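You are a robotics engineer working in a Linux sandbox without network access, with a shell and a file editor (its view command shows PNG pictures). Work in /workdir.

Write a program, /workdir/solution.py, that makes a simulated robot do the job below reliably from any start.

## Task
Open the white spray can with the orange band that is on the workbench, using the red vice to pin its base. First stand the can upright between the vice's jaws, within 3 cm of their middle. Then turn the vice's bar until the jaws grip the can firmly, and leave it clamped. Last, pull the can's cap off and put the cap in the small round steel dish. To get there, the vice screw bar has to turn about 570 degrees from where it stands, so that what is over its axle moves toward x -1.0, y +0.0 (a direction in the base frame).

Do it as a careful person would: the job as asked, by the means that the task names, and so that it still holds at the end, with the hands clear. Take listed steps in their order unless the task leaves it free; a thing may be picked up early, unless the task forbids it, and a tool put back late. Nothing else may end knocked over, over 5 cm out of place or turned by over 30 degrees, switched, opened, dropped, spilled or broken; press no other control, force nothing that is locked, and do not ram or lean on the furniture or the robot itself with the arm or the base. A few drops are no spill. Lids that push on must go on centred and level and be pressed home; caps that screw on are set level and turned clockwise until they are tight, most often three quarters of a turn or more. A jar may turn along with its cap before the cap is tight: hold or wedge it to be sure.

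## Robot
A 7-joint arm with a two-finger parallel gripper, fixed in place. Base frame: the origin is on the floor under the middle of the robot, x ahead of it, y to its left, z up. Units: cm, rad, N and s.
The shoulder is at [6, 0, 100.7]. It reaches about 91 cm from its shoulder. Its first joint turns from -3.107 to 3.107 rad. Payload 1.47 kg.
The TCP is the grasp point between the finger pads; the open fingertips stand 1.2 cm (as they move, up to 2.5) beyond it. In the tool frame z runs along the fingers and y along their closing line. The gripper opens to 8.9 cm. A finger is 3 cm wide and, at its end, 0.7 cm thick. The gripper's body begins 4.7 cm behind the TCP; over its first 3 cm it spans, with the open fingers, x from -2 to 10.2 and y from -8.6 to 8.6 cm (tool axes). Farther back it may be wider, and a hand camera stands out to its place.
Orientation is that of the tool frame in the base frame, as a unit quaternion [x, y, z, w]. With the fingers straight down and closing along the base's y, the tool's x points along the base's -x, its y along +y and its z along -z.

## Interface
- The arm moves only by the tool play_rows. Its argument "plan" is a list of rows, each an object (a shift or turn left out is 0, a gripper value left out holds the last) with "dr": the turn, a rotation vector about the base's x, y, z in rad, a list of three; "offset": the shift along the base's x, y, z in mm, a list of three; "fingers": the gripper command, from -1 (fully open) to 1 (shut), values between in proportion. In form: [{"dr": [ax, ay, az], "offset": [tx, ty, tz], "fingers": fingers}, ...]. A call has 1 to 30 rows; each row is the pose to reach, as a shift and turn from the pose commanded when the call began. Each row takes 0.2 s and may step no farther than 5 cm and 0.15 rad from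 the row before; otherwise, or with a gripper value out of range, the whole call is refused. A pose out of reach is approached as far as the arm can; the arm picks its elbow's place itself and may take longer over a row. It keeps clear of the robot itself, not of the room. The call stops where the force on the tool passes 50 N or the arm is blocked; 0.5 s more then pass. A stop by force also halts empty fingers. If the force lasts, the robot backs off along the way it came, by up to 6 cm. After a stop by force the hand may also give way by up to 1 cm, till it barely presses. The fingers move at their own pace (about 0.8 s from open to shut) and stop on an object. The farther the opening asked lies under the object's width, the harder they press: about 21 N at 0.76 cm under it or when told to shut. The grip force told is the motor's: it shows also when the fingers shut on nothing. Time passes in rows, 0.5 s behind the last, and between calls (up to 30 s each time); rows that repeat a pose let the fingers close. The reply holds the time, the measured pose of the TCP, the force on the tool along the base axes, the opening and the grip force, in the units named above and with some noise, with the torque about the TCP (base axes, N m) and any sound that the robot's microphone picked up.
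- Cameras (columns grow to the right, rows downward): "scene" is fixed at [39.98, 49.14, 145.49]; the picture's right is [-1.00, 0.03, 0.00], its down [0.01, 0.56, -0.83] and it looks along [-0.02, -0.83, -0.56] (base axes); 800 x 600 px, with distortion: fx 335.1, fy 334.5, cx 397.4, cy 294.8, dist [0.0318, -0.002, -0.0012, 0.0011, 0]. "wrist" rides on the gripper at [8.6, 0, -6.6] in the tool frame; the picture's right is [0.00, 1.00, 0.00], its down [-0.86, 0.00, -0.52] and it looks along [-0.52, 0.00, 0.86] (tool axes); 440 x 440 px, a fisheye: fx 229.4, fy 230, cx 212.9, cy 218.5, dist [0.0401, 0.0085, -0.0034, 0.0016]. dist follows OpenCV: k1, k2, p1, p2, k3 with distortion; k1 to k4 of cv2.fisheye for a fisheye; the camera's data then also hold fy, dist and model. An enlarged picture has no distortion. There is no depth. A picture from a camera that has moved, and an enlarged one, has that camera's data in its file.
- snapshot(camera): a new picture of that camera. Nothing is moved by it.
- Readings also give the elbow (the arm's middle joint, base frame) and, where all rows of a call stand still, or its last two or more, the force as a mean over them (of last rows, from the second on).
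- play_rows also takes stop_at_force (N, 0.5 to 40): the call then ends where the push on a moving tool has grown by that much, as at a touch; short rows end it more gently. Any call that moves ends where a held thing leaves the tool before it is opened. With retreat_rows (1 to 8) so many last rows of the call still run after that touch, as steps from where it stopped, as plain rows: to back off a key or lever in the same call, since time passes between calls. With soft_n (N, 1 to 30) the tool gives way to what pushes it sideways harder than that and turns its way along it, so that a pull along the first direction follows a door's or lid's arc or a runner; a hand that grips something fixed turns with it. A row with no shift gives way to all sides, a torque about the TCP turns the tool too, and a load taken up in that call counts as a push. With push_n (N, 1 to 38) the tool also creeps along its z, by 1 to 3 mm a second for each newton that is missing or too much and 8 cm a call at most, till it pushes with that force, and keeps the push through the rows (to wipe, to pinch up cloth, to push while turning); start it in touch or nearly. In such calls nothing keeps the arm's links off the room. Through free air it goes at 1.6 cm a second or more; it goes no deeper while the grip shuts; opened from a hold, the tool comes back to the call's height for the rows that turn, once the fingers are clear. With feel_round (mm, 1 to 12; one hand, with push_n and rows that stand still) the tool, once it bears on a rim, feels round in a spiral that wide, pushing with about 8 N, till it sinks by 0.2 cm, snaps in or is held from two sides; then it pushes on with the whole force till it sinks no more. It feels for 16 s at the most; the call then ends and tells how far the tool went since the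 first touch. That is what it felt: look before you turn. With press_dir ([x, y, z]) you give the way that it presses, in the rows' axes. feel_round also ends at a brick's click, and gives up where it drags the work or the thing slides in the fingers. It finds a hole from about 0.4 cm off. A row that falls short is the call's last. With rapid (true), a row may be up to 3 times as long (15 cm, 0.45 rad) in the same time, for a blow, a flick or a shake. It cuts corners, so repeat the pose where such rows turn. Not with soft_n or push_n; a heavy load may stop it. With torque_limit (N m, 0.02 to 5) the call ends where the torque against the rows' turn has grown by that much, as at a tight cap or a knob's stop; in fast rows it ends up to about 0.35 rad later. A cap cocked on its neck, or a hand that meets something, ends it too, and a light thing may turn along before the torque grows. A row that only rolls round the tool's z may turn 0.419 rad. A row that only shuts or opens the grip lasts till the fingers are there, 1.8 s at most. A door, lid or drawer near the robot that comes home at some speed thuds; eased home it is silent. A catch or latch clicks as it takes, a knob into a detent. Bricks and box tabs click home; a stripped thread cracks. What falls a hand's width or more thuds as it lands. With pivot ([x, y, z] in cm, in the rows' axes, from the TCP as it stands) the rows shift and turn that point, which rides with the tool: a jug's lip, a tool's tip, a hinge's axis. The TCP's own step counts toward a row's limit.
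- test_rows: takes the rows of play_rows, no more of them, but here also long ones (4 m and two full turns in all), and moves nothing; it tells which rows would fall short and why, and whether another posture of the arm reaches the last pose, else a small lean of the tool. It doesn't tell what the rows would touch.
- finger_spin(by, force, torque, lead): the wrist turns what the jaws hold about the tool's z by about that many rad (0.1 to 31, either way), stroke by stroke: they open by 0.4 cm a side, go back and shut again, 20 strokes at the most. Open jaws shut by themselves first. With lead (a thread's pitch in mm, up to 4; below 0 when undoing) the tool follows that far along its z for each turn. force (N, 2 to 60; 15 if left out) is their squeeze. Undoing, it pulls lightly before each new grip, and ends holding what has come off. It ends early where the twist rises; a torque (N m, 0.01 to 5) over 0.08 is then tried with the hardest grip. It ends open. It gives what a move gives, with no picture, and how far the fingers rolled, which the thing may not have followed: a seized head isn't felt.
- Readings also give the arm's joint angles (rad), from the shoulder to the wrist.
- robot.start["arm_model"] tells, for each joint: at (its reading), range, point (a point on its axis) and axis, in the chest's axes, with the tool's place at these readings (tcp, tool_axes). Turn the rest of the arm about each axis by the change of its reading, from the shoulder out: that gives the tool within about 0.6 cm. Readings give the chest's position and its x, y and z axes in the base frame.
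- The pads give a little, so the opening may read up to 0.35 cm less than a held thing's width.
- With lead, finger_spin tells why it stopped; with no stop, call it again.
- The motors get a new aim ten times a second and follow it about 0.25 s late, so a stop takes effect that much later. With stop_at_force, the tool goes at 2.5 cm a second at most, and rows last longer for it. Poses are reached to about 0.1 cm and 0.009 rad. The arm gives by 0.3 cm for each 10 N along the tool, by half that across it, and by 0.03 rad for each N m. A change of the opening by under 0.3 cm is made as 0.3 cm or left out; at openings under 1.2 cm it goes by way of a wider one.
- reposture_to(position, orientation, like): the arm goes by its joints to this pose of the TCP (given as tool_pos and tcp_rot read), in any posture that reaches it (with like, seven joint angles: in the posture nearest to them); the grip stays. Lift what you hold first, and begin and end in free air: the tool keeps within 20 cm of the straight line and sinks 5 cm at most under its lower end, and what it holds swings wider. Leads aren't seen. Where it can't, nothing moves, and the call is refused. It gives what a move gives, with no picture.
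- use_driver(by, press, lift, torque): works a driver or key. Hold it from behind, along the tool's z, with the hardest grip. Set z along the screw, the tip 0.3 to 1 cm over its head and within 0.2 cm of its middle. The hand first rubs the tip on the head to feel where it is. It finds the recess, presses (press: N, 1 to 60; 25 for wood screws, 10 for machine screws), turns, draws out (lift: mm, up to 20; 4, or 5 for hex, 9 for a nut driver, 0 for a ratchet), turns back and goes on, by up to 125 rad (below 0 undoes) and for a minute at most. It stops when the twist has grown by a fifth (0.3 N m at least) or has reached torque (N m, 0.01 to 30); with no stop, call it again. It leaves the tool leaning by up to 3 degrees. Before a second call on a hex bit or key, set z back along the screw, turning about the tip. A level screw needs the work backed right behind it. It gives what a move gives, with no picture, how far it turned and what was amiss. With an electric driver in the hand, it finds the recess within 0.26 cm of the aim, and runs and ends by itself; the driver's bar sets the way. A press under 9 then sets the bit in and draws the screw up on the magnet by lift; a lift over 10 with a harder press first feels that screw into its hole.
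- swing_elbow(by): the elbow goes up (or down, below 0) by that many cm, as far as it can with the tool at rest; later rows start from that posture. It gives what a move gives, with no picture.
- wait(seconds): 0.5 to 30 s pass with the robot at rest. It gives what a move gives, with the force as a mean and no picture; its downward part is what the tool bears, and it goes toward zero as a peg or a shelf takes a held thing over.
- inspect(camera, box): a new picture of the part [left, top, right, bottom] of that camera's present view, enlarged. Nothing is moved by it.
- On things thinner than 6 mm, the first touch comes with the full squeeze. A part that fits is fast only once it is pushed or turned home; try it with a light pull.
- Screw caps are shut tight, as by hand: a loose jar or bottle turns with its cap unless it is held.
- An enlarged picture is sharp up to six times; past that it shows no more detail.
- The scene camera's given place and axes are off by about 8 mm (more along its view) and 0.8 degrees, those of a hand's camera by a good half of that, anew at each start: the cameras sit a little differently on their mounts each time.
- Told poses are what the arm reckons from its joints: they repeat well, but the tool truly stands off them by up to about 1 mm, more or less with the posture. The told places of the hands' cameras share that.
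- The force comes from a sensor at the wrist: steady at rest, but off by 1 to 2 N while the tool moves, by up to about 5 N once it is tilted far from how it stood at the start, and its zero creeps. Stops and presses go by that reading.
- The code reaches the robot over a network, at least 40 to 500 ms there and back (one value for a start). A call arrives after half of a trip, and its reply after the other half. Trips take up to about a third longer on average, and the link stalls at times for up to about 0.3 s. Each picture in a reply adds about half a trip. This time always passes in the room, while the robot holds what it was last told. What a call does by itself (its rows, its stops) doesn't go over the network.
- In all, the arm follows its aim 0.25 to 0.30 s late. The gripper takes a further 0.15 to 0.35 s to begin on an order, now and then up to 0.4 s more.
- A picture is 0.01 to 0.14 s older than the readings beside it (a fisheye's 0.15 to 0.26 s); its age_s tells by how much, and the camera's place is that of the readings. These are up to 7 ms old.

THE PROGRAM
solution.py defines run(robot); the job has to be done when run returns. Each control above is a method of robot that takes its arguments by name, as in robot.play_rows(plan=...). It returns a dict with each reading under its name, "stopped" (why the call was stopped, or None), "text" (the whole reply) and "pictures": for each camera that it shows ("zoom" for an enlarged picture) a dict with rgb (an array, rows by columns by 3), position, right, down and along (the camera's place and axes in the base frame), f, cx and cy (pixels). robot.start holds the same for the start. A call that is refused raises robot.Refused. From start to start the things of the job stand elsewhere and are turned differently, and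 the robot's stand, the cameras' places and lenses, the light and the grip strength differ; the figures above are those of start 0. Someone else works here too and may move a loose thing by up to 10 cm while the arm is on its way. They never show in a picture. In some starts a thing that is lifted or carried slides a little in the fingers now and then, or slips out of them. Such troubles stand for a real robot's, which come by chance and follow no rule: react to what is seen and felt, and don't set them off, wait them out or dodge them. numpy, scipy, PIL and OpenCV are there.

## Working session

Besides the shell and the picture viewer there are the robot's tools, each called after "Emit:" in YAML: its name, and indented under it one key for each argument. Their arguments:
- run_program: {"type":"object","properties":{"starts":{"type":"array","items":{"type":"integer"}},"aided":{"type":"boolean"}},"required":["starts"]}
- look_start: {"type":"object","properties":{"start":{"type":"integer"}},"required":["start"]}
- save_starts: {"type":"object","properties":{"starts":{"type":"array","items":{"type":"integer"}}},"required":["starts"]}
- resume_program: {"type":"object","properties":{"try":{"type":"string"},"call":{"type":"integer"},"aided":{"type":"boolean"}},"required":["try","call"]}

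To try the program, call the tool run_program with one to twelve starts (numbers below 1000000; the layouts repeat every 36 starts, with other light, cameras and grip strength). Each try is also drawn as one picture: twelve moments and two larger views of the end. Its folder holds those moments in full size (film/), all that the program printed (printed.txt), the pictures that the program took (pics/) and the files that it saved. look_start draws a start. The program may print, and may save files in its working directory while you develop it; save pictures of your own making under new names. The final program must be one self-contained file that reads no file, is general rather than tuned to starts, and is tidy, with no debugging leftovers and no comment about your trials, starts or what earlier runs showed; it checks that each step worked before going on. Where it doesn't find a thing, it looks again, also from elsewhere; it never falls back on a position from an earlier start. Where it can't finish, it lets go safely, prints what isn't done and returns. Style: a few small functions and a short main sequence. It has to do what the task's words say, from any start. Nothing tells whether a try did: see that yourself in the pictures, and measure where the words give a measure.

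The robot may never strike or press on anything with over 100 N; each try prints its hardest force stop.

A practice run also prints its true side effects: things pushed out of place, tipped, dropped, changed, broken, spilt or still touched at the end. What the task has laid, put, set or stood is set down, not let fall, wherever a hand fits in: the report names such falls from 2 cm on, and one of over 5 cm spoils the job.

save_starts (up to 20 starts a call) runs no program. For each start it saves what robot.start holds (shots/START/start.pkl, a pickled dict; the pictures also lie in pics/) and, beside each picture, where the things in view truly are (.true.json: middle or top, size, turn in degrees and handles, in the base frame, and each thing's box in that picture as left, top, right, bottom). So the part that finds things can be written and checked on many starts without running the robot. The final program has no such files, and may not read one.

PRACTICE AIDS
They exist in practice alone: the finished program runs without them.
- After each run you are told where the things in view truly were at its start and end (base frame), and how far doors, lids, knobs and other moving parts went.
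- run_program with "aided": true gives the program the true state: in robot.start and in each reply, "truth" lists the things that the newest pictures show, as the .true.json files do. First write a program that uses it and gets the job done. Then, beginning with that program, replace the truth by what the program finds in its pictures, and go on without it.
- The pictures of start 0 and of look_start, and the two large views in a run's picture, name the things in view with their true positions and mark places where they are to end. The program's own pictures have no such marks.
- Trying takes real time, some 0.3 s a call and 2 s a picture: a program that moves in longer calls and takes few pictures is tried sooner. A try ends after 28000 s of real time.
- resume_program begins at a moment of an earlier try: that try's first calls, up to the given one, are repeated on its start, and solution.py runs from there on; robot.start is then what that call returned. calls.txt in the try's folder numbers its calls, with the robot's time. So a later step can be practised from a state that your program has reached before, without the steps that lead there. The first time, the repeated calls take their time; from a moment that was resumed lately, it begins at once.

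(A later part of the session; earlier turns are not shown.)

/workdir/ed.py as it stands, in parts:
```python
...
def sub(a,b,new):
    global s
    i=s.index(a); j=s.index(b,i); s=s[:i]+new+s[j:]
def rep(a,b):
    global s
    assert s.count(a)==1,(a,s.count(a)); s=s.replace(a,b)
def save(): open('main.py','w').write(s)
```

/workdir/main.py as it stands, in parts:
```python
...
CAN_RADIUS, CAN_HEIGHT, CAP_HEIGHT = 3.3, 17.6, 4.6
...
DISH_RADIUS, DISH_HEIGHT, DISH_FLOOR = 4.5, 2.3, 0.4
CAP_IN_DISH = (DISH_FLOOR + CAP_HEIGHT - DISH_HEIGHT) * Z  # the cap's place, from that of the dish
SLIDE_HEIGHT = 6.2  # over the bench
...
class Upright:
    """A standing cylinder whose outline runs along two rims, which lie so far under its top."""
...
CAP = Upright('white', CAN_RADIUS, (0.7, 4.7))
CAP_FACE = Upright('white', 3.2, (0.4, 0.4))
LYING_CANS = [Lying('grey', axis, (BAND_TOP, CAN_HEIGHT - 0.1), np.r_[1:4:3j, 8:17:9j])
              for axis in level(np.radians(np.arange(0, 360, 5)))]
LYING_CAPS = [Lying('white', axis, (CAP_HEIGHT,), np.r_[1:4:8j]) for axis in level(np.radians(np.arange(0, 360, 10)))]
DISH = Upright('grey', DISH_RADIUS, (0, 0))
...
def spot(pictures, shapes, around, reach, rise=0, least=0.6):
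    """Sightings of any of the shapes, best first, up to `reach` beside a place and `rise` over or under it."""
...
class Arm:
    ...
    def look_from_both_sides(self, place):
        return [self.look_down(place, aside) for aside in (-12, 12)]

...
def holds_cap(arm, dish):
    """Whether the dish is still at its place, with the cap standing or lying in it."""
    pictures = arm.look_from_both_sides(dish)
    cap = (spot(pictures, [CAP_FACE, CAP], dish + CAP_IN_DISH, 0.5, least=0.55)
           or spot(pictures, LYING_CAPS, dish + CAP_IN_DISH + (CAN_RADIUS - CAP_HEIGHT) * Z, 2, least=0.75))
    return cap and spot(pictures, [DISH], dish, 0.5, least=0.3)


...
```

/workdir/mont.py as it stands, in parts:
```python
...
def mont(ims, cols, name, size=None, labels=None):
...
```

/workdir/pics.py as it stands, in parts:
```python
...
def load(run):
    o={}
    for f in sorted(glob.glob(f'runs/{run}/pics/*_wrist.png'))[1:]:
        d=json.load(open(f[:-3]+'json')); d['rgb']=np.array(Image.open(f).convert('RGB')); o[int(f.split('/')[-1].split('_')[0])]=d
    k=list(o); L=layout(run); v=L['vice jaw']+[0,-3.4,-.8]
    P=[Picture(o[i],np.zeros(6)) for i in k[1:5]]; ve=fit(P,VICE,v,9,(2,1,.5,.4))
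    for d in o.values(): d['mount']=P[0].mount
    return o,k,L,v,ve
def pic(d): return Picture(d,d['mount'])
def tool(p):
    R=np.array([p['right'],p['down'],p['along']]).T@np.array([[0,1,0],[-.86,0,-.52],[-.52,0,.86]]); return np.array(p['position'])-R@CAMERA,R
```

```bash
cd /workdir && cp main.py main_v9.py && ls runs/032_start161 runs/032_start161/pics | head -150 && sed -n 120,380p runs/032_start161/calls.txt | cut -c1-230
```

```text
runs/032_start161:
calls.txt
film
film.png
pics
printed.txt
solution.py

runs/032_start161/pics:
000_scene.json
000_scene.png
000_wrist.json
000_wrist.png
005_wrist.json
005_wrist.png
009_wrist.json
009_wrist.png
012_wrist.json
012_wrist.png
016_wrist.json
016_wrist.png
020_wrist.json
020_wrist.png
026_wrist.json
026_wrist.png
029_wrist.json
029_wrist.png
033_wrist.json
033_wrist.png
038_wrist.json
038_wrist.png
047_wrist.json
047_wrist.png
051_wrist.json
051_wrist.png
055_wrist.json
055_wrist.png
059_wrist.json
059_wrist.png
072_wrist.json
072_wrist.png
075_wrist.json
075_wrist.png
143_wrist.json
143_wrist.png
146_wrist.json
146_wrist.png
149_wrist.json
149_wrist.png
153_wrist.json
153_wrist.png
156_wrist.json
156_wrist.png
160_wrist.json
160_wrist.png
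177_wrist.json
177_wrist.png
180_wrist.json
180_wrist.png
184_wrist.json
184_wrist.png
187_wrist.json
187_wrist.png
190_wrist.json
190_wrist.png
194_wrist.json
194_wrist.png
197_wrist.json
197_wrist.png
200_wrist.json
200_wrist.png
203_wrist.json
203_wrist.png
208_wrist.json
208_wrist.png
217_wrist.json
217_wrist.png
226_wrist.json
226_wrist.png
230_wrist.json
230_wrist.png
238_wrist.json
238_wrist.png
241_wrist.json
241_wrist.png
246_wrist.json
246_wrist.png
249_wrist.json
249_wrist.png
252_wrist.json
252_wrist.png
255_wrist.json
255_wrist.png
259_wrist.json
259_wrist.png
262_wrist.json
262_wrist.png
265_wrist.json
265_wrist.png
269_wrist.json
269_wrist.png
278_wrist.json
278_wrist.png
288_wrist.json
288_wrist.png
291_wrist.json
291_wrist.png
299_wrist.json
299_wrist.png
302_wrist.json
302_wrist.png
306_wrist.json
306_wrist.png
309_wrist.json
309_wrist.png
312_wrist.json
312_wrist.png
315_wrist.json
315_wrist.png
318_wrist.json
318_wrist.png
322_wrist.json
322_wrist.png
326_wrist.json
326_wrist.png
330_wrist.json
330_wrist.png
344_wrist.json
344_wrist.png
347_wrist.json
347_wrist.png
350_wrist.json
350_wrist.png
353_wrist.json
353_wrist.png
357_wrist.json
357_wrist.png
360_wrist.json
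360_wrist.png
363_wrist.json
363_wrist.png
366_wrist.json
366_wrist.png
369_wrist.json
369_wrist.png
374_wrist.json
374_wrist.png
382_wrist.json
382_wrist.png
391_wrist.json
120 219.0 s wait
121 219.1 s snapshot
122 221.4 s play_rows
123 222.5 s wait
124 222.6 s snapshot
125 228.0 s play_rows
126 229.1 s wait
127 229.2 s snapshot
128 230.7 s play_rows
129 231.6 s play_rows
130 232.7 s wait
131 232.8 s snapshot
132 233.7 s play_rows
133 235.3 s wait
134 237.6 s play_rows
135 239.7 s play_rows
136 242.4 s play_rows
137 243.4 s play_rows
138 246.3 s play_rows
139 247.9 s wait
140 249.8 s play_rows
141 250.6 s play_rows
142 251.5 s play_rows
143 252.3 s play_rows
144 253.9 s play_rows
145 255.0 s wait
146 255.2 s snapshot
147 257.6 s play_rows
148 258.8 s wait
149 258.9 s snapshot
150 261.2 s play_rows
151 262.3 s wait
152 262.5 s snapshot
153 267.0 s play_rows
154 268.1 s wait
155 268.3 s snapshot
156 271.6 s play_rows
157 272.8 s wait
158 272.9 s snapshot
159 275.2 s play_rows
160 276.3 s wait
161 276.4 s snapshot
162 280.6 s play_rows
163 281.7 s wait
164 281.8 s snapshot
165 284.7 s play_rows
166 285.9 s wait
167 286.0 s snapshot
168 288.3 s play_rows
169 289.4 s wait
170 289.5 s snapshot
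171 291.2 s play_rows
172 293.6 s play_rows
173 294.9 s wait
174 295.0 s snapshot
175 296.0 s play_rows
176 297.6 s wait
177 299.9 s play_rows
178 301.9 s play_rows
179 304.5 s play_rows
180 306.6 s play_rows
181 307.7 s wait
182 307.8 s snapshot
183 310.9 s play_rows
184 311.7 s play_rows
185 313.2 s play_rows
186 316.2 s play_rows
187 317.4 s play_rows
188 319.4 s play_rows
189 321.0 s play_rows
190 322.2 s wait
191 322.3 s snapshot
192 324.6 s play_rows
193 325.7 s wait
194 325.9 s snapshot
195 328.5 s wait
196 329.3 s play_rows
197 330.2 s play_rows
198 331.0 s play_rows
199 331.9 s play_rows
200 334.9 s play_rows
201 336.1 s wait
202 336.2 s snapshot
203 338.5 s play_rows
204 339.6 s wait
205 339.8 s snapshot
206 341.5 s reposture_to
207 344.9 s play_rows
208 346.0 s wait
209 346.1 s snapshot
210 350.8 s play_rows
211 351.9 s wait
212 352.0 s snapshot
213 355.4 s play_rows
214 356.5 s wait
215 356.6 s snapshot
216 358.9 s play_rows
217 360.1 s wait
218 360.2 s snapshot
219 364.3 s play_rows
220 365.4 s wait
221 365.5 s snapshot
222 369.2 s play_rows
223 370.3 s wait
224 370.4 s snapshot
225 372.7 s play_rows
226 373.9 s wait
227 374.0 s snapshot
228 376.4 s play_rows
229 379.5 s play_rows
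230 380.6 s wait
231 380.7 s snapshot
232 381.6 s play_rows
233 383.2 s wait
234 385.5 s play_rows
235 387.9 s play_rows
236 391.3 s play_rows
237 392.1 s play_rows
238 393.3 s wait
239 393.4 s snapshot
240 395.9 s play_rows
241 396.7 s play_rows
242 398.0 s play_rows
243 401.0 s play_rows
244 402.3 s play_rows
245 404.1 s play_rows
246 405.5 s play_rows
247 406.6 s wait
248 406.8 s snapshot
249 409.3 s play_rows
250 410.4 s wait
251 410.6 s snapshot
252 413.2 s wait
253 414.0 s play_rows
254 414.9 s play_rows
255 415.7 s play_rows
256 416.6 s play_rows
257 419.6 s play_rows
258 420.8 s wait
259 420.9 s snapshot
260 424.0 s play_rows
261 425.1 s wait
262 425.2 s snapshot
263 428.3 s play_rows
264 429.5 s wait
265 429.6 s snapshot
266 434.9 s play_rows
267 436.0 s wait
268 436.1 s snapshot
269 440.3 s play_rows
270 441.4 s wait
271 441.5 s snapshot
272 443.8 s play_rows
273 444.9 s wait
274 445.1 s snapshot
275 449.1 s play_rows
276 450.2 s wait
277 450.3 s snapshot
278 453.5 s play_rows
279 454.7 s wait
280 454.8 s snapshot
281 457.3 s reposture_to
282 460.6 s play_rows
283 461.7 s wait
284 461.8 s snapshot
285 463.5 s play_rows
286 465.9 s play_rows
287 467.1 s wait
288 467.2 s snapshot
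289 468.1 s play_rows
290 469.7 s wait
291 472.0 s play_rows
292 474.0 s play_rows
293 476.0 s play_rows
294 477.7 s wait
295 479.5 s play_rows
296 482.6 s play_rows
297 483.4 s play_rows
298 485.2 s play_rows
299 487.7 s play_rows
300 488.8 s wait
301 488.9 s snapshot
302 491.3 s play_rows
303 492.4 s wait
304 492.5 s snapshot
305 495.0 s play_rows
306 496.1 s wait
307 496.2 s snapshot
308 500.9 s play_rows
309 502.1 s wait
310 502.2 s snapshot
311 505.6 s play_rows
312 506.8 s wait
313 506.9 s snapshot
314 510.0 s play_rows
315 511.1 s wait
316 511.2 s snapshot
317 516.1 s play_rows
318 517.2 s wait
319 517.4 s snapshot
320 521.0 s play_rows
321 522.1 s wait
322 522.2 s snapshot
323 525.4 s play_rows
324 526.5 s wait
325 526.7 s snapshot
326 529.3 s play_rows
327 531.5 s play_rows
328 532.7 s wait
329 532.8 s snapshot
330 533.8 s play_rows
331 535.4 s wait
332 537.6 s play_rows
333 539.6 s play_rows
334 542.3 s play_rows
335 543.3 s play_rows
336 544.4 s wait
337 544.5 s snapshot
338 546.8 s play_rows
339 547.6 s play_rows
340 549.1 s play_rows
341 552.1 s play_rows
342 553.4 s play_rows
343 555.8 s play_rows
344 558.0 s play_rows
345 559.2 s wait
346 559.3 s snapshot
347 561.6 s play_rows
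348 562.7 s wait
349 562.8 s snapshot
350 565.3 s wait
351 566.2 s play_rows
352 567.0 s play_rows
353 567.9 s play_rows
354 568.7 s play_rows
355 571.8 s play_rows
356 572.9 s wait
357 573.0 s snapshot
358 575.3 s play_rows
359 576.4 s wait
360 576.6 s snapshot
361 578.9 s play_rows
362 580.0 s wait
363 580.1 s snapshot
364 584.7 s play_rows
365 585.8 s wait
366 585.9 s snapshot
367 588.3 s reposture_to
368 591.5 s play_rows
369 592.6 s wait
370 592.7 s snapshot
371 595.8 s play_rows
372 596.9 s wait
373 597.1 s snapshot
```

View /workdir/runs/032_start161/film.png

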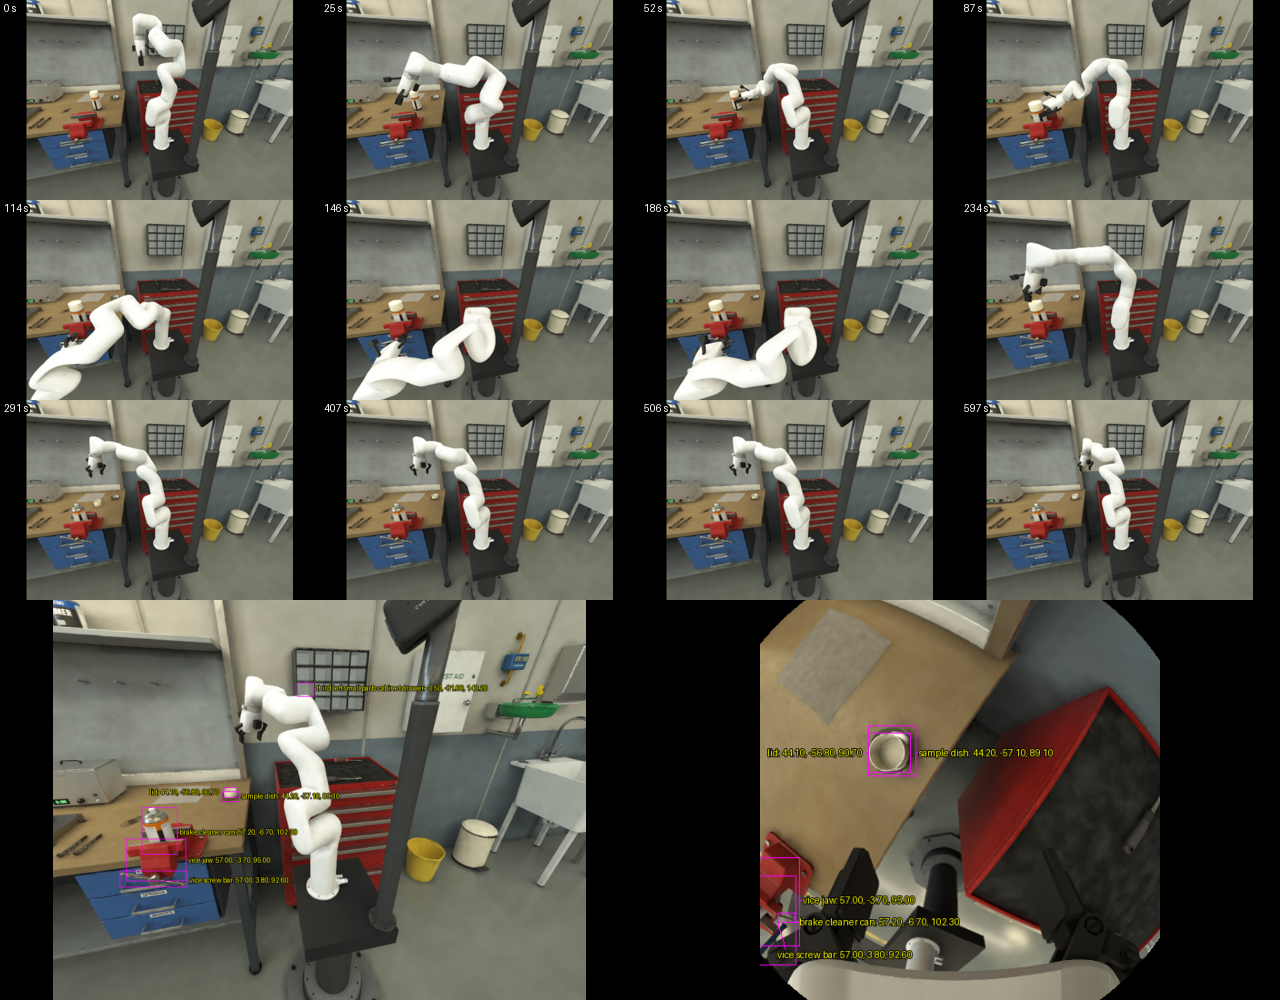

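```bash
cd /workdir && cat mont.py pics.py && ls runs/032_start161/pics | grep png | tr '\n' ' ' && sed -n 315,380p main.py
```

```text
import sys, pickle, numpy as np, cv2
def mont(ims, cols, name, size=None, labels=None):
    out=[]
    for i,im in enumerate(ims):
        im=cv2.cvtColor(np.ascontiguousarray(im),cv2.COLOR_RGB2BGR)
        if size:
            s=min(size[0]/im.shape[1],size[1]/im.shape[0]); im=cv2.resize(im,None,fx=s,fy=s,interpolation=cv2.INTER_CUBIC if s>1 else cv2.INTER_AREA)
            c=np.zeros((size[1],size[0],3),np.uint8); c[:im.shape[0],:im.shape[1]]=im[:size[1],:size[0]]; im=c
        if labels: cv2.putText(im,str(labels[i]),(5,18),0,0.55,(0,255,0),2)
        out.append(im)
    while len(out)%cols: out.append(np.zeros_like(out[0]))
    cv2.imwrite(name,np.vstack([np.hstack(out[i:i+cols]) for i in range(0,len(out),cols)]))
if __name__=='__main__':
    sh=pickle.load(open(sys.argv[1]+'/shots.pkl','rb'))
    cols=int(sys.argv[2]); sz=int(sys.argv[3])
    idx=[int(x) for x in sys.argv[4:]] or range(len(sh))
    mont([sh[i]['rgb'] for i in idx],cols,'my/m.png',(sz,sz),[f"{i} {sh[i]['tag']}" for i in idx])
from main import *
from data import layout
from PIL import Image
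import glob,json
np.set_printoptions(precision=2,suppress=True,linewidth=200)
def load(run):
    o={}
    for f in sorted(glob.glob(f'runs/{run}/pics/*_wrist.png'))[1:]:
        d=json.load(open(f[:-3]+'json')); d['rgb']=np.array(Image.open(f).convert('RGB')); o[int(f.split('/')[-1].split('_')[0])]=d
    k=list(o); L=layout(run); v=L['vice jaw']+[0,-3.4,-.8]
    P=[Picture(o[i],np.zeros(6)) for i in k[1:5]]; ve=fit(P,VICE,v,9,(2,1,.5,.4))
    for d in o.values(): d['mount']=P[0].mount
    return o,k,L,v,ve
def pic(d): return Picture(d,d['mount'])
def tool(p):
    R=np.array([p['right'],p['down'],p['along']]).T@np.array([[0,1,0],[-.86,0,-.52],[-.52,0,.86]]); return np.array(p['position'])-R@CAMERA,R
000_scene.png 000_wrist.png 005_wrist.png 009_wrist.png 012_wrist.png 016_wrist.png 020_wrist.png 026_wrist.png 029_wrist.png 033_wrist.png 038_wrist.png 047_wrist.png 051_wrist.png 055_wrist.png 059_wrist.png 072_wrist.png 075_wrist.png 143_wrist.png 146_wrist.png 149_wrist.png 153_wrist.png 156_wrist.png 160_wrist.png 177_wrist.png 180_wrist.png 184_wrist.png 187_wrist.png 190_wrist.png 194_wrist.png 197_wrist.png 200_wrist.png 203_wrist.png 208_wrist.png 217_wrist.png 226_wrist.png 230_wrist.png 238_wrist.png 241_wrist.png 246_wrist.png 249_wrist.png 252_wrist.png 255_wrist.png 259_wrist.png 262_wrist.png 265_wrist.png 269_wrist.png 278_wrist.png 288_wrist.png 291_wrist.png 299_wrist.png 302_wrist.png 306_wrist.png 309_wrist.png 312_wrist.png 315_wrist.png 318_wrist.png 322_wrist.png 326_wrist.png 330_wrist.png 344_wrist.png 347_wrist.png 350_wrist.png 353_wrist.png 357_wrist.png 360_wrist.png 363_wrist.png 366_wrist.png 369_wrist.png 374_wrist.png 382_wrist.png 391_wrist.png 395_wrist.png 403_wrist.png 406_wrist.png 409_wrist.png 412_wrist.png 417_wrist.png 420_wrist.png         require(stopped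 or np.linalg.norm(position - self.position) < 1, 'a pose is out of reach')
        return stopped

    def roll(self, angle, step, lead=0.0, **stops):
        """Turn about the tool's z, advancing by `lead` for each radian."""
        turn = self.rotation.apply(Z) * angle
        return self.glide(lead * turn, turn, abs(angle) / step, **stops)

    def fingers(self, command):
        self.state = self.robot.play_rows(plan=[{'fingers': command}])
        self.gripping = command > 0

    def rest(self, seconds):
        self.state = self.robot.wait(seconds=seconds)
        return self.state

    def unfold(self):
        """Take an easy posture over the bench, with the elbow up and the wrist in the middle of its range."""
        self.state = self.robot.reposture_to(
            position=(SHOULDER + 39 * level(-0.55) + 25 * Z).tolist(),
            orientation=hand(-0.55, CAP_TILT).as_quat().tolist(), like=[-0.55, -0.5, 0, 1.85, 0, 1.5, 0])

    def above(self, place):
        """The reachable point nearest to a place at the height at which the hand and its load pass over everything."""
        return np.r_[SHOULDER[:2], self.clear_height] + np.clip(distance(place), 24, 62) * level(bearing(place))

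    def look(self):
        self.rest(0.5)  # a picture is older than its readings, so the arm has to have settled
        return Picture(self.robot.snapshot(camera='wrist')['pictures']['wrist'], self.mount)

    def look_down(self, place, aside=0):
        if abs(self.state['joint angles'][2]) > 0.5 and not self.holding:  # the elbow has wandered aside
            self.unfold()
        rotation = hand(bearing(place), CAP_TILT)
        self.move(self.above(place + rotation.apply(aside * Y - CAMERA)), rotation)
        return self.look()

    def look_from_both_sides(self, place):
        return [self.look_down(place, aside) for aside in (-12, 12)]

    def look_at(self, place, away, rotation):
        self.move(place - rotation.apply(CAMERA + away * CAMERA_VIEW), rotation)
        return self.look()


def clearances(points, boxes):
    """How far the points stay outside each of the boxes."""
    return [np.maximum(low - points, points - high).max(1).min() for low, high in boxes]


def stance(place, tilt, boxes, swing=0, play=1.4):
    """An orientation for the hand at a place, turned off the given swing only as far as the boxes call for."""
    def cost(turn):
        corners = place + hand(bearing(place) + swing + turn, tilt).apply(GRIPPER_CORNERS)
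        return abs(turn) - 2 * np.minimum(clearances(corners, boxes), 1.5).sum()

    return hand(bearing(place) + swing + min(np.linspace(-play, play, 15), key=cost), tilt)


def hold_at(place, rotation):
    """The position of the tool at which a place is well inside the pads, and clear of the gripper's body."""
    return place - rotation.apply(0.7 * Z)


def grasp(arm, place):
    """Feel the way down to a place in the can or cap, take hold of it and pull it straight up."""
```

```bash
cd /workdir && cat > q1.py <<'E'
from pics import *
from mont import mont
o,k,L,v,ve=load('032_start161')
ids=[177,187,208,217,226,230,238,241,278,288,299,302,330,344,347,382,391,395,403,406,409,412,417,420]
mont([o[i]['rgb'] for i in ids],6,'my/m.png',(300,300),ids)
for i in k[20:]: print(i,tool(o[i])[0])
E
python3 q1.py | tr '\n' ';'
```

```text
160 [ 56.87  -6.71 116.57];177 [ 42.47 -24.92 119.4 ];180 [ 49.58 -44.1  119.42];184 [ 30.43 -57.01 119.4 ];187 [ 51.13  -5.54 119.38];190 [ 49.55 -44.17 119.37];194 [ 30.32 -57.01 119.44];197 [ 42.42 -24.95 119.41];200 [ 59.4  -31.57 119.38];203 [ 44.38 -48.61 119.43];208 [ 58.61 -46.    98.28];217 [ 44.38 -57.27  95.97];226 [ 49.54 -44.22 119.4 ];230 [ 30.28 -57.03 119.41];238 [ 42.46 -24.95 119.47];241 [ 49.65 -44.08 119.34];246 [ 30.45 -57.03 119.3 ];249 [ 51.15  -5.56 119.5 ];252 [ 49.51 -44.08 119.33];255 [ 30.42 -57.05 119.44];259 [ 42.43 -24.96 119.42];262 [ 49.41 -44.21 119.44];265 [ 30.38 -57.02 119.42];269 [ 44.41 -57.38  98.77];278 [ 44.38 -57.23  96.09];288 [ 49.44 -44.25 119.39];291 [ 30.4  -56.98 119.41];299 [ 42.44 -25.   119.45];302 [ 49.63 -44.01 119.59];306 [ 30.49 -56.98 119.31];309 [ 51.15  -5.66 119.37];312 [ 49.56 -44.05 119.48];315 [ 30.38 -57.02 119.43];318 [ 42.44 -24.91 119.43];322 [ 49.95 -43.82 119.46];326 [ 30.6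  -56.94 119.44];330 [ 44.1  -56.79  98.72];344 [ 42.46 -24.89 119.35];347 [ 49.65 -44.03 119.37];350 [ 30.45 -57.04 119.43];353 [ 51.15  -5.49 119.39];357 [ 49.55 -44.14 119.4 ];360 [ 30.47 -56.97 119.43];363 [ 42.33 -24.99 119.34];366 [ 50.2  -43.47 119.54];369 [ 30.91 -56.78 119.33];374 [ 44.28 -56.98  98.67];382 [ 44.36 -57.08  95.95];391 [ 49.48 -44.21 119.53];395 [ 30.28 -57.   119.41];403 [ 42.41 -24.96 119.34];406 [ 49.67 -44.01 119.41];409 [ 30.37 -57.03 119.41];412 [ 51.18  -5.53 119.43];417 [ 49.48 -44.1  119.51];420 [ 30.3  -57.04 119.29];
```

View /workdir/my/m.png

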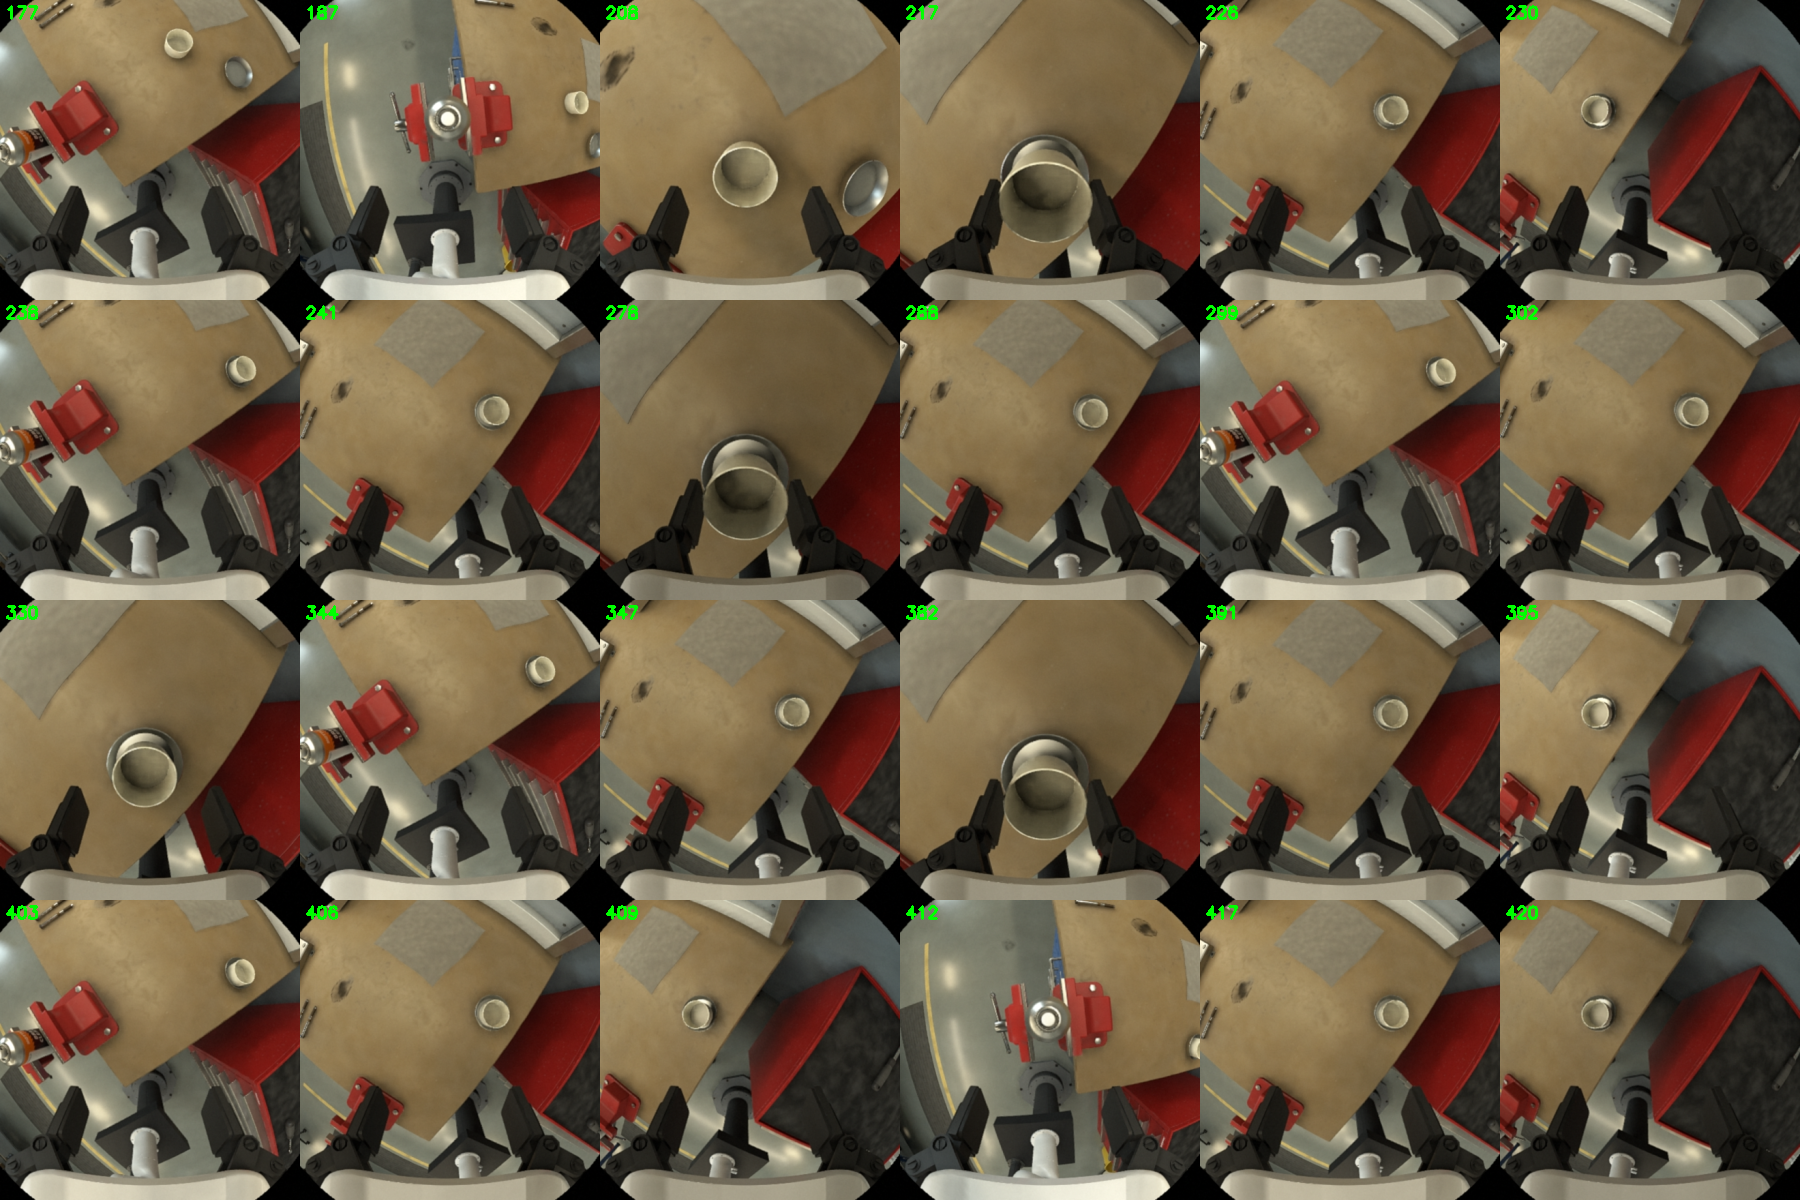

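```bash
cd /workdir && cat > q2.py <<'E'
from pics import *
o,k,L,v,ve=load('032_start161')
d0=np.r_[44.4,-57.2,ve[2]-SLIDE_HEIGHT+DISH_HEIGHT]
for a,b in ((180,184),(190,194),(226,230),(241,246),(252,255),(288,291),(302,306),(312,315),(347,350),(357,360),(391,395),(406,409),(417,420)):
    P=[pic(o[a]),pic(o[b])]
    ds=spot(P,[DISH],d0,1,least=.2)
    dish=ds[0].place if ds else d0
    r=[]
    for sh in (CAP_FACE,CAP,Upright('white',3.3,(0,0)),Upright('white',3.3,(0,4.2)),Upright('white',3.2,(0,0))):
        s=spot(P,[sh],dish+CAP_IN_DISH,.5,least=.2)
        r.append((round(s[0].share,2),(s[0].place-dish)[:2]) if s else None)
    print(a,round(ds[0].share,2) if ds else None,dish,r)
E
python3 q2.py | sed 's/array//g; s/np.float64//g'
```

```text
180 0.9 [ 44.49 -57.44  90.39] [None, ((0.21), ([-0.81, -0.34])), None, None, None]
190 0.92 [ 44.45 -57.47  90.39] [None, None, None, None, None]
226 0.77 [ 44.51 -57.35  90.39] [((0.44), ([ 0.1 , -0.47])), ((0.35), ([-0.07, -0.46])), ((0.75), ([ 0.06, -0.26])), ((0.77), ([ 0.03, -0.3 ])), ((0.6), ([ 0.02, -0.41]))]
241 0.75 [ 44.51 -57.4   90.39] [((0.46), ([ 0.08, -0.46])), ((0.33), ([-0.06, -0.43])), ((0.75), ([ 0.05, -0.24])), ((0.79), ([ 0.05, -0.27])), ((0.54), ([ 0.01, -0.38]))]
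252 0.83 [ 44.5  -57.36  90.39] [((0.48), ([ 0.08, -0.46])), ((0.25), ([-0.12, -0.44])), ((0.73), ([ 0.05, -0.26])), ((0.79), ([ 0.03, -0.29])), ((0.67), ([-0.02, -0.39]))]
288 0.81 [ 44.47 -57.35  90.39] [((0.46), ([-0.16,  0.09])), ((0.31), ([-0.4,  0.1])), ((0.73), ([-0.18,  0.32])), ((0.83), ([-0.21,  0.33])), ((0.6), ([-0.26,  0.21]))]
302 0.77 [ 44.48 -57.34  90.39] [((0.44), ([-0.19,  0.05])), ((0.29), ([-0.43,  0.15])), ((0.79), ([-0.21,  0.31])), ((0.79), ([-0.25,  0.29])), ((0.54), ([-0.23,  0.16]))]
312 0.81 [ 44.51 -57.34  90.39] [((0.38), ([-0.34,  0.41])), ((0.31), ([-0.43,  0.13])), ((0.75), ([-0.24,  0.33])), ((0.83), ([-0.27,  0.31])), ((0.62), ([-0.38,  0.3 ]))]
347 0.83 [ 44.5  -57.32  90.39] [((0.35), ([0.21, 0.29])), ((0.35), ([-0.22, -0.07])), ((0.77), ([-0.05,  0.11])), ((0.75), ([-0.05,  0.1 ])), ((0.62), ([-0.08, -0.04]))]
357 0.77 [ 44.52 -57.35  90.39] [((0.46), ([-0.05, -0.11])), ((0.48), ([-0.1 , -0.01])), ((0.77), ([-0.06,  0.14])), ((0.75), ([-0.06,  0.15])), ((0.6), ([-0.09,  0.  ]))]
391 0.69 [ 44.26 -57.11  90.39] [((0.44), ([-0.19,  0.01])), ((0.33), ([-0.39,  0.06])), ((0.73), ([-0.24,  0.26])), ((0.75), ([-0.25,  0.26])), ((0.52), ([-0.26,  0.11]))]
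406 0.88 [ 44.25 -57.08  90.39] [((0.46), ([-0.16,  0.04])), ((0.25), ([-0.42,  0.14])), ((0.79), ([-0.2,  0.3])), ((0.88), ([-0.25,  0.28])), ((0.6), ([-0.34,  0.28]))]
417 0.75 [ 44.26 -57.09  90.39] [((0.4), ([-0.27,  0.07])), ((0.33), ([-0.44,  0.16])), ((0.79), ([-0.24,  0.3 ])), ((0.85), ([-0.26,  0.31])), ((0.58), ([-0.38,  0.28]))]
```

```bash
cd /workdir && cat ed.py && cat > e10.py <<'E'
from ed import *
rep("CAP_FACE = Upright('white', 3.2, (0.4, 0.4))\n", "CAP_FACE = Upright('white', 3.2, (0.4, 0.4))\nUPTURNED_CAP = Upright('white', CAN_RADIUS, (0, 4.2))\n")
rep("spot(pictures, [CAP_FACE, CAP], dish", "spot(pictures, [CAP_FACE, CAP, UPTURNED_CAP], dish")
save()
E
python3 e10.py; diff main.py main_v9.py
cat > q3.py <<'E'
from pics import *
import os,sys
for run in sorted(os.listdir('runs')):
    if run[:3] not in sys.argv[1:]: continue
    try: o,k,L,v,ve=load(run)
    except Exception as e: print(run,'skip',e); continue
    d0=np.r_[L['sample dish'][:2],ve[2]-SLIDE_HEIGHT+DISH_HEIGHT]
    out=[]
    for a,b in zip(k,k[1:]):
        ta,tb=tool(o[a])[0],tool(o[b])[0]
        if min(ta[2],tb[2])>118 and 18<np.linalg.norm(ta-tb)<26 and np.linalg.norm(((ta+tb)/2-d0)[:2])<12:
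            P=[pic(o[a]),pic(o[b])]
            s=spot(P,[UPTURNED_CAP],d0+CAP_IN_DISH,.5,least=.15)
            out.append((a,round(float(s[0].share),2) if s else None))
    print(run,out)
E
ls runs | cut -c1-3 | uniq | tr '\n' ' '; python3 q3.py 032 028 029 030 031 027 026
```

```text
s=open('main.py').read()
def sub(a,b,new):
    global s
    i=s.index(a); j=s.index(b,i); s=s[:i]+new+s[j:]
def rep(a,b):
    global s
    assert s.count(a)==1,(a,s.count(a)); s=s.replace(a,b)
def save(): open('main.py','w').write(s)
170d169
< UPTURNED_CAP = Upright('white', CAN_RADIUS, (0, 4.2))
506c505
<     cap = (spot(pictures, [CAP_FACE, CAP, UPTURNED_CAP], dish + CAP_IN_DISH, 0.5, least=0.55)
---
>     cap = (spot(pictures, [CAP_FACE, CAP], dish + CAP_IN_DISH, 0.5, least=0.55)
003 004 005 006 007 008 009 010 011 012 013 014 015 016 017 018 019 020 021 022 023 024 025 026 027 028 029 030 031 032 026_start132 [(137, 0.19), (171, 0.79)]
026_start133 [(148, None), (182, None)]
026_start134 [(139, None), (173, 0.75)]
026_start135 [(148, None), (182, 0.29)]
026_start136 [(175, None), (208, 0.6)]
026_start137 [(148, None), (182, 0.48)]
026_start138 [(142, 0.31), (176, 0.69)]
026_start139 [(148, 0.19), (182, 0.65)]
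026_start140 [(148, None), (182, 0.73)]
026_start141 [(175, None), (182, 0.33), (215, 0.73)]
026_start142 [(150, 0.17), (184, 0.67)]
026_start143 [(31, 0.19), (108, 0.17), (217, None), (249, 0.29)]
027_start133 skip list index out of range
028_start133 []
029_start133 skip list index out of range
030_start144 [(176, 0.19), (210, 0.56)]
030_start145 [(28, 0.42), (141, 0.42), (147, 0.4), (182, 0.58)]
030_start146 [(139, 0.17), (174, 0.79)]
030_start147 [(28, 0.27), (144, 0.19), (178, 0.6)]
030_start148 [(144, 0.46), (147, 0.35), (182, 0.6)]
030_start149 [(148, None), (183, 0.67)]
030_start150 skip list index out of range
030_start151 [(31, 0.46), (120, None), (124, 0.21), (127, 0.21), (162, 0.48)]
030_start152 [(148, None), (183, 0.27)]
030_start153 [(28, 0.33), (140, 0.21), (175, 0.6)]
030_start154 [(132, None), (167, 0.65)]
030_start155 [(143, 0.25), (146, 0.19), (149, 0.31), (184, 0.5)]
031_start150 []
032_start156 [(31, 0.21), (152, None), (186, 0.54)]
032_start157 [(143, None), (176, 0.67)]
032_start158 [(29, 0.48), (143, 0.42), (149, 0.35), (182, 0.5)]
032_start159 [(149, None), (182, 0.42)]
032_start160 [(30, 0.4), (151, None), (185, 0.5)]
032_start161 [(149, None), (180, None), (190, None), (226, 0.77), (241, 0.79), (252, 0.79), (262, 0.81), (288, 0.83), (302, 0.79), (312, 0.83), (322, 0.83), (347, 0.75), (357, 0.75), (366, 0.77), (391, 0.73), (406, 0.88), (417, 0.85)]
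032_start162 [(151, None), (184, 0.71)]
032_start163 [(144, None), (177, 0.54)]
032_start164 [(151, 0.27), (185, 0.73)]
032_start165 [(177, 0.21), (181, 0.33), (184, 0.4), (217, 0.4)]
032_start166 [(29, None), (146, 0.21), (179, 0.46)]
032_start167 [(133, None), (166, 0.48)]
```

```bash
cd /workdir && cat > e11.py <<'E'
from ed import *
sub("    pictures = arm.look_from_both_sides(dish)\n    cap = (", "    return cap and spot", """    pictures, top = arm.look_from_both_sides(dish), dish + CAP_IN_DISH
    cap = (spot(pictures, [CAP_FACE, CAP], top, 0.5, least=0.55)
           or spot(pictures, [UPTURNED_CAP], top, 0.5, least=0.65)
           or spot(pictures, LYING_CAPS, top + (CAN_RADIUS - CAP_HEIGHT) * Z, 2, least=0.75))
""")
save()
E
python3 e11.py; diff main.py main_v9.py; cp main.py solution.py && python3 -c "import solution" && echo built
```

```text
170d169
< UPTURNED_CAP = Upright('white', CAN_RADIUS, (0, 4.2))
505,508c504,506
<     pictures, top = arm.look_from_both_sides(dish), dish + CAP_IN_DISH
<     cap = (spot(pictures, [CAP_FACE, CAP], top, 0.5, least=0.55)
<            or spot(pictures, [UPTURNED_CAP], top, 0.5, least=0.65)
<            or spot(pictures, LYING_CAPS, top + (CAN_RADIUS - CAP_HEIGHT) * Z, 2, least=0.75))
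---
>     pictures = arm.look_from_both_sides(dish)
>     cap = (spot(pictures, [CAP_FACE, CAP], dish + CAP_IN_DISH, 0.5, least=0.55)
>            or spot(pictures, LYING_CAPS, dish + CAP_IN_DISH + (CAN_RADIUS - CAP_HEIGHT) * Z, 2, least=0.75))
built
```

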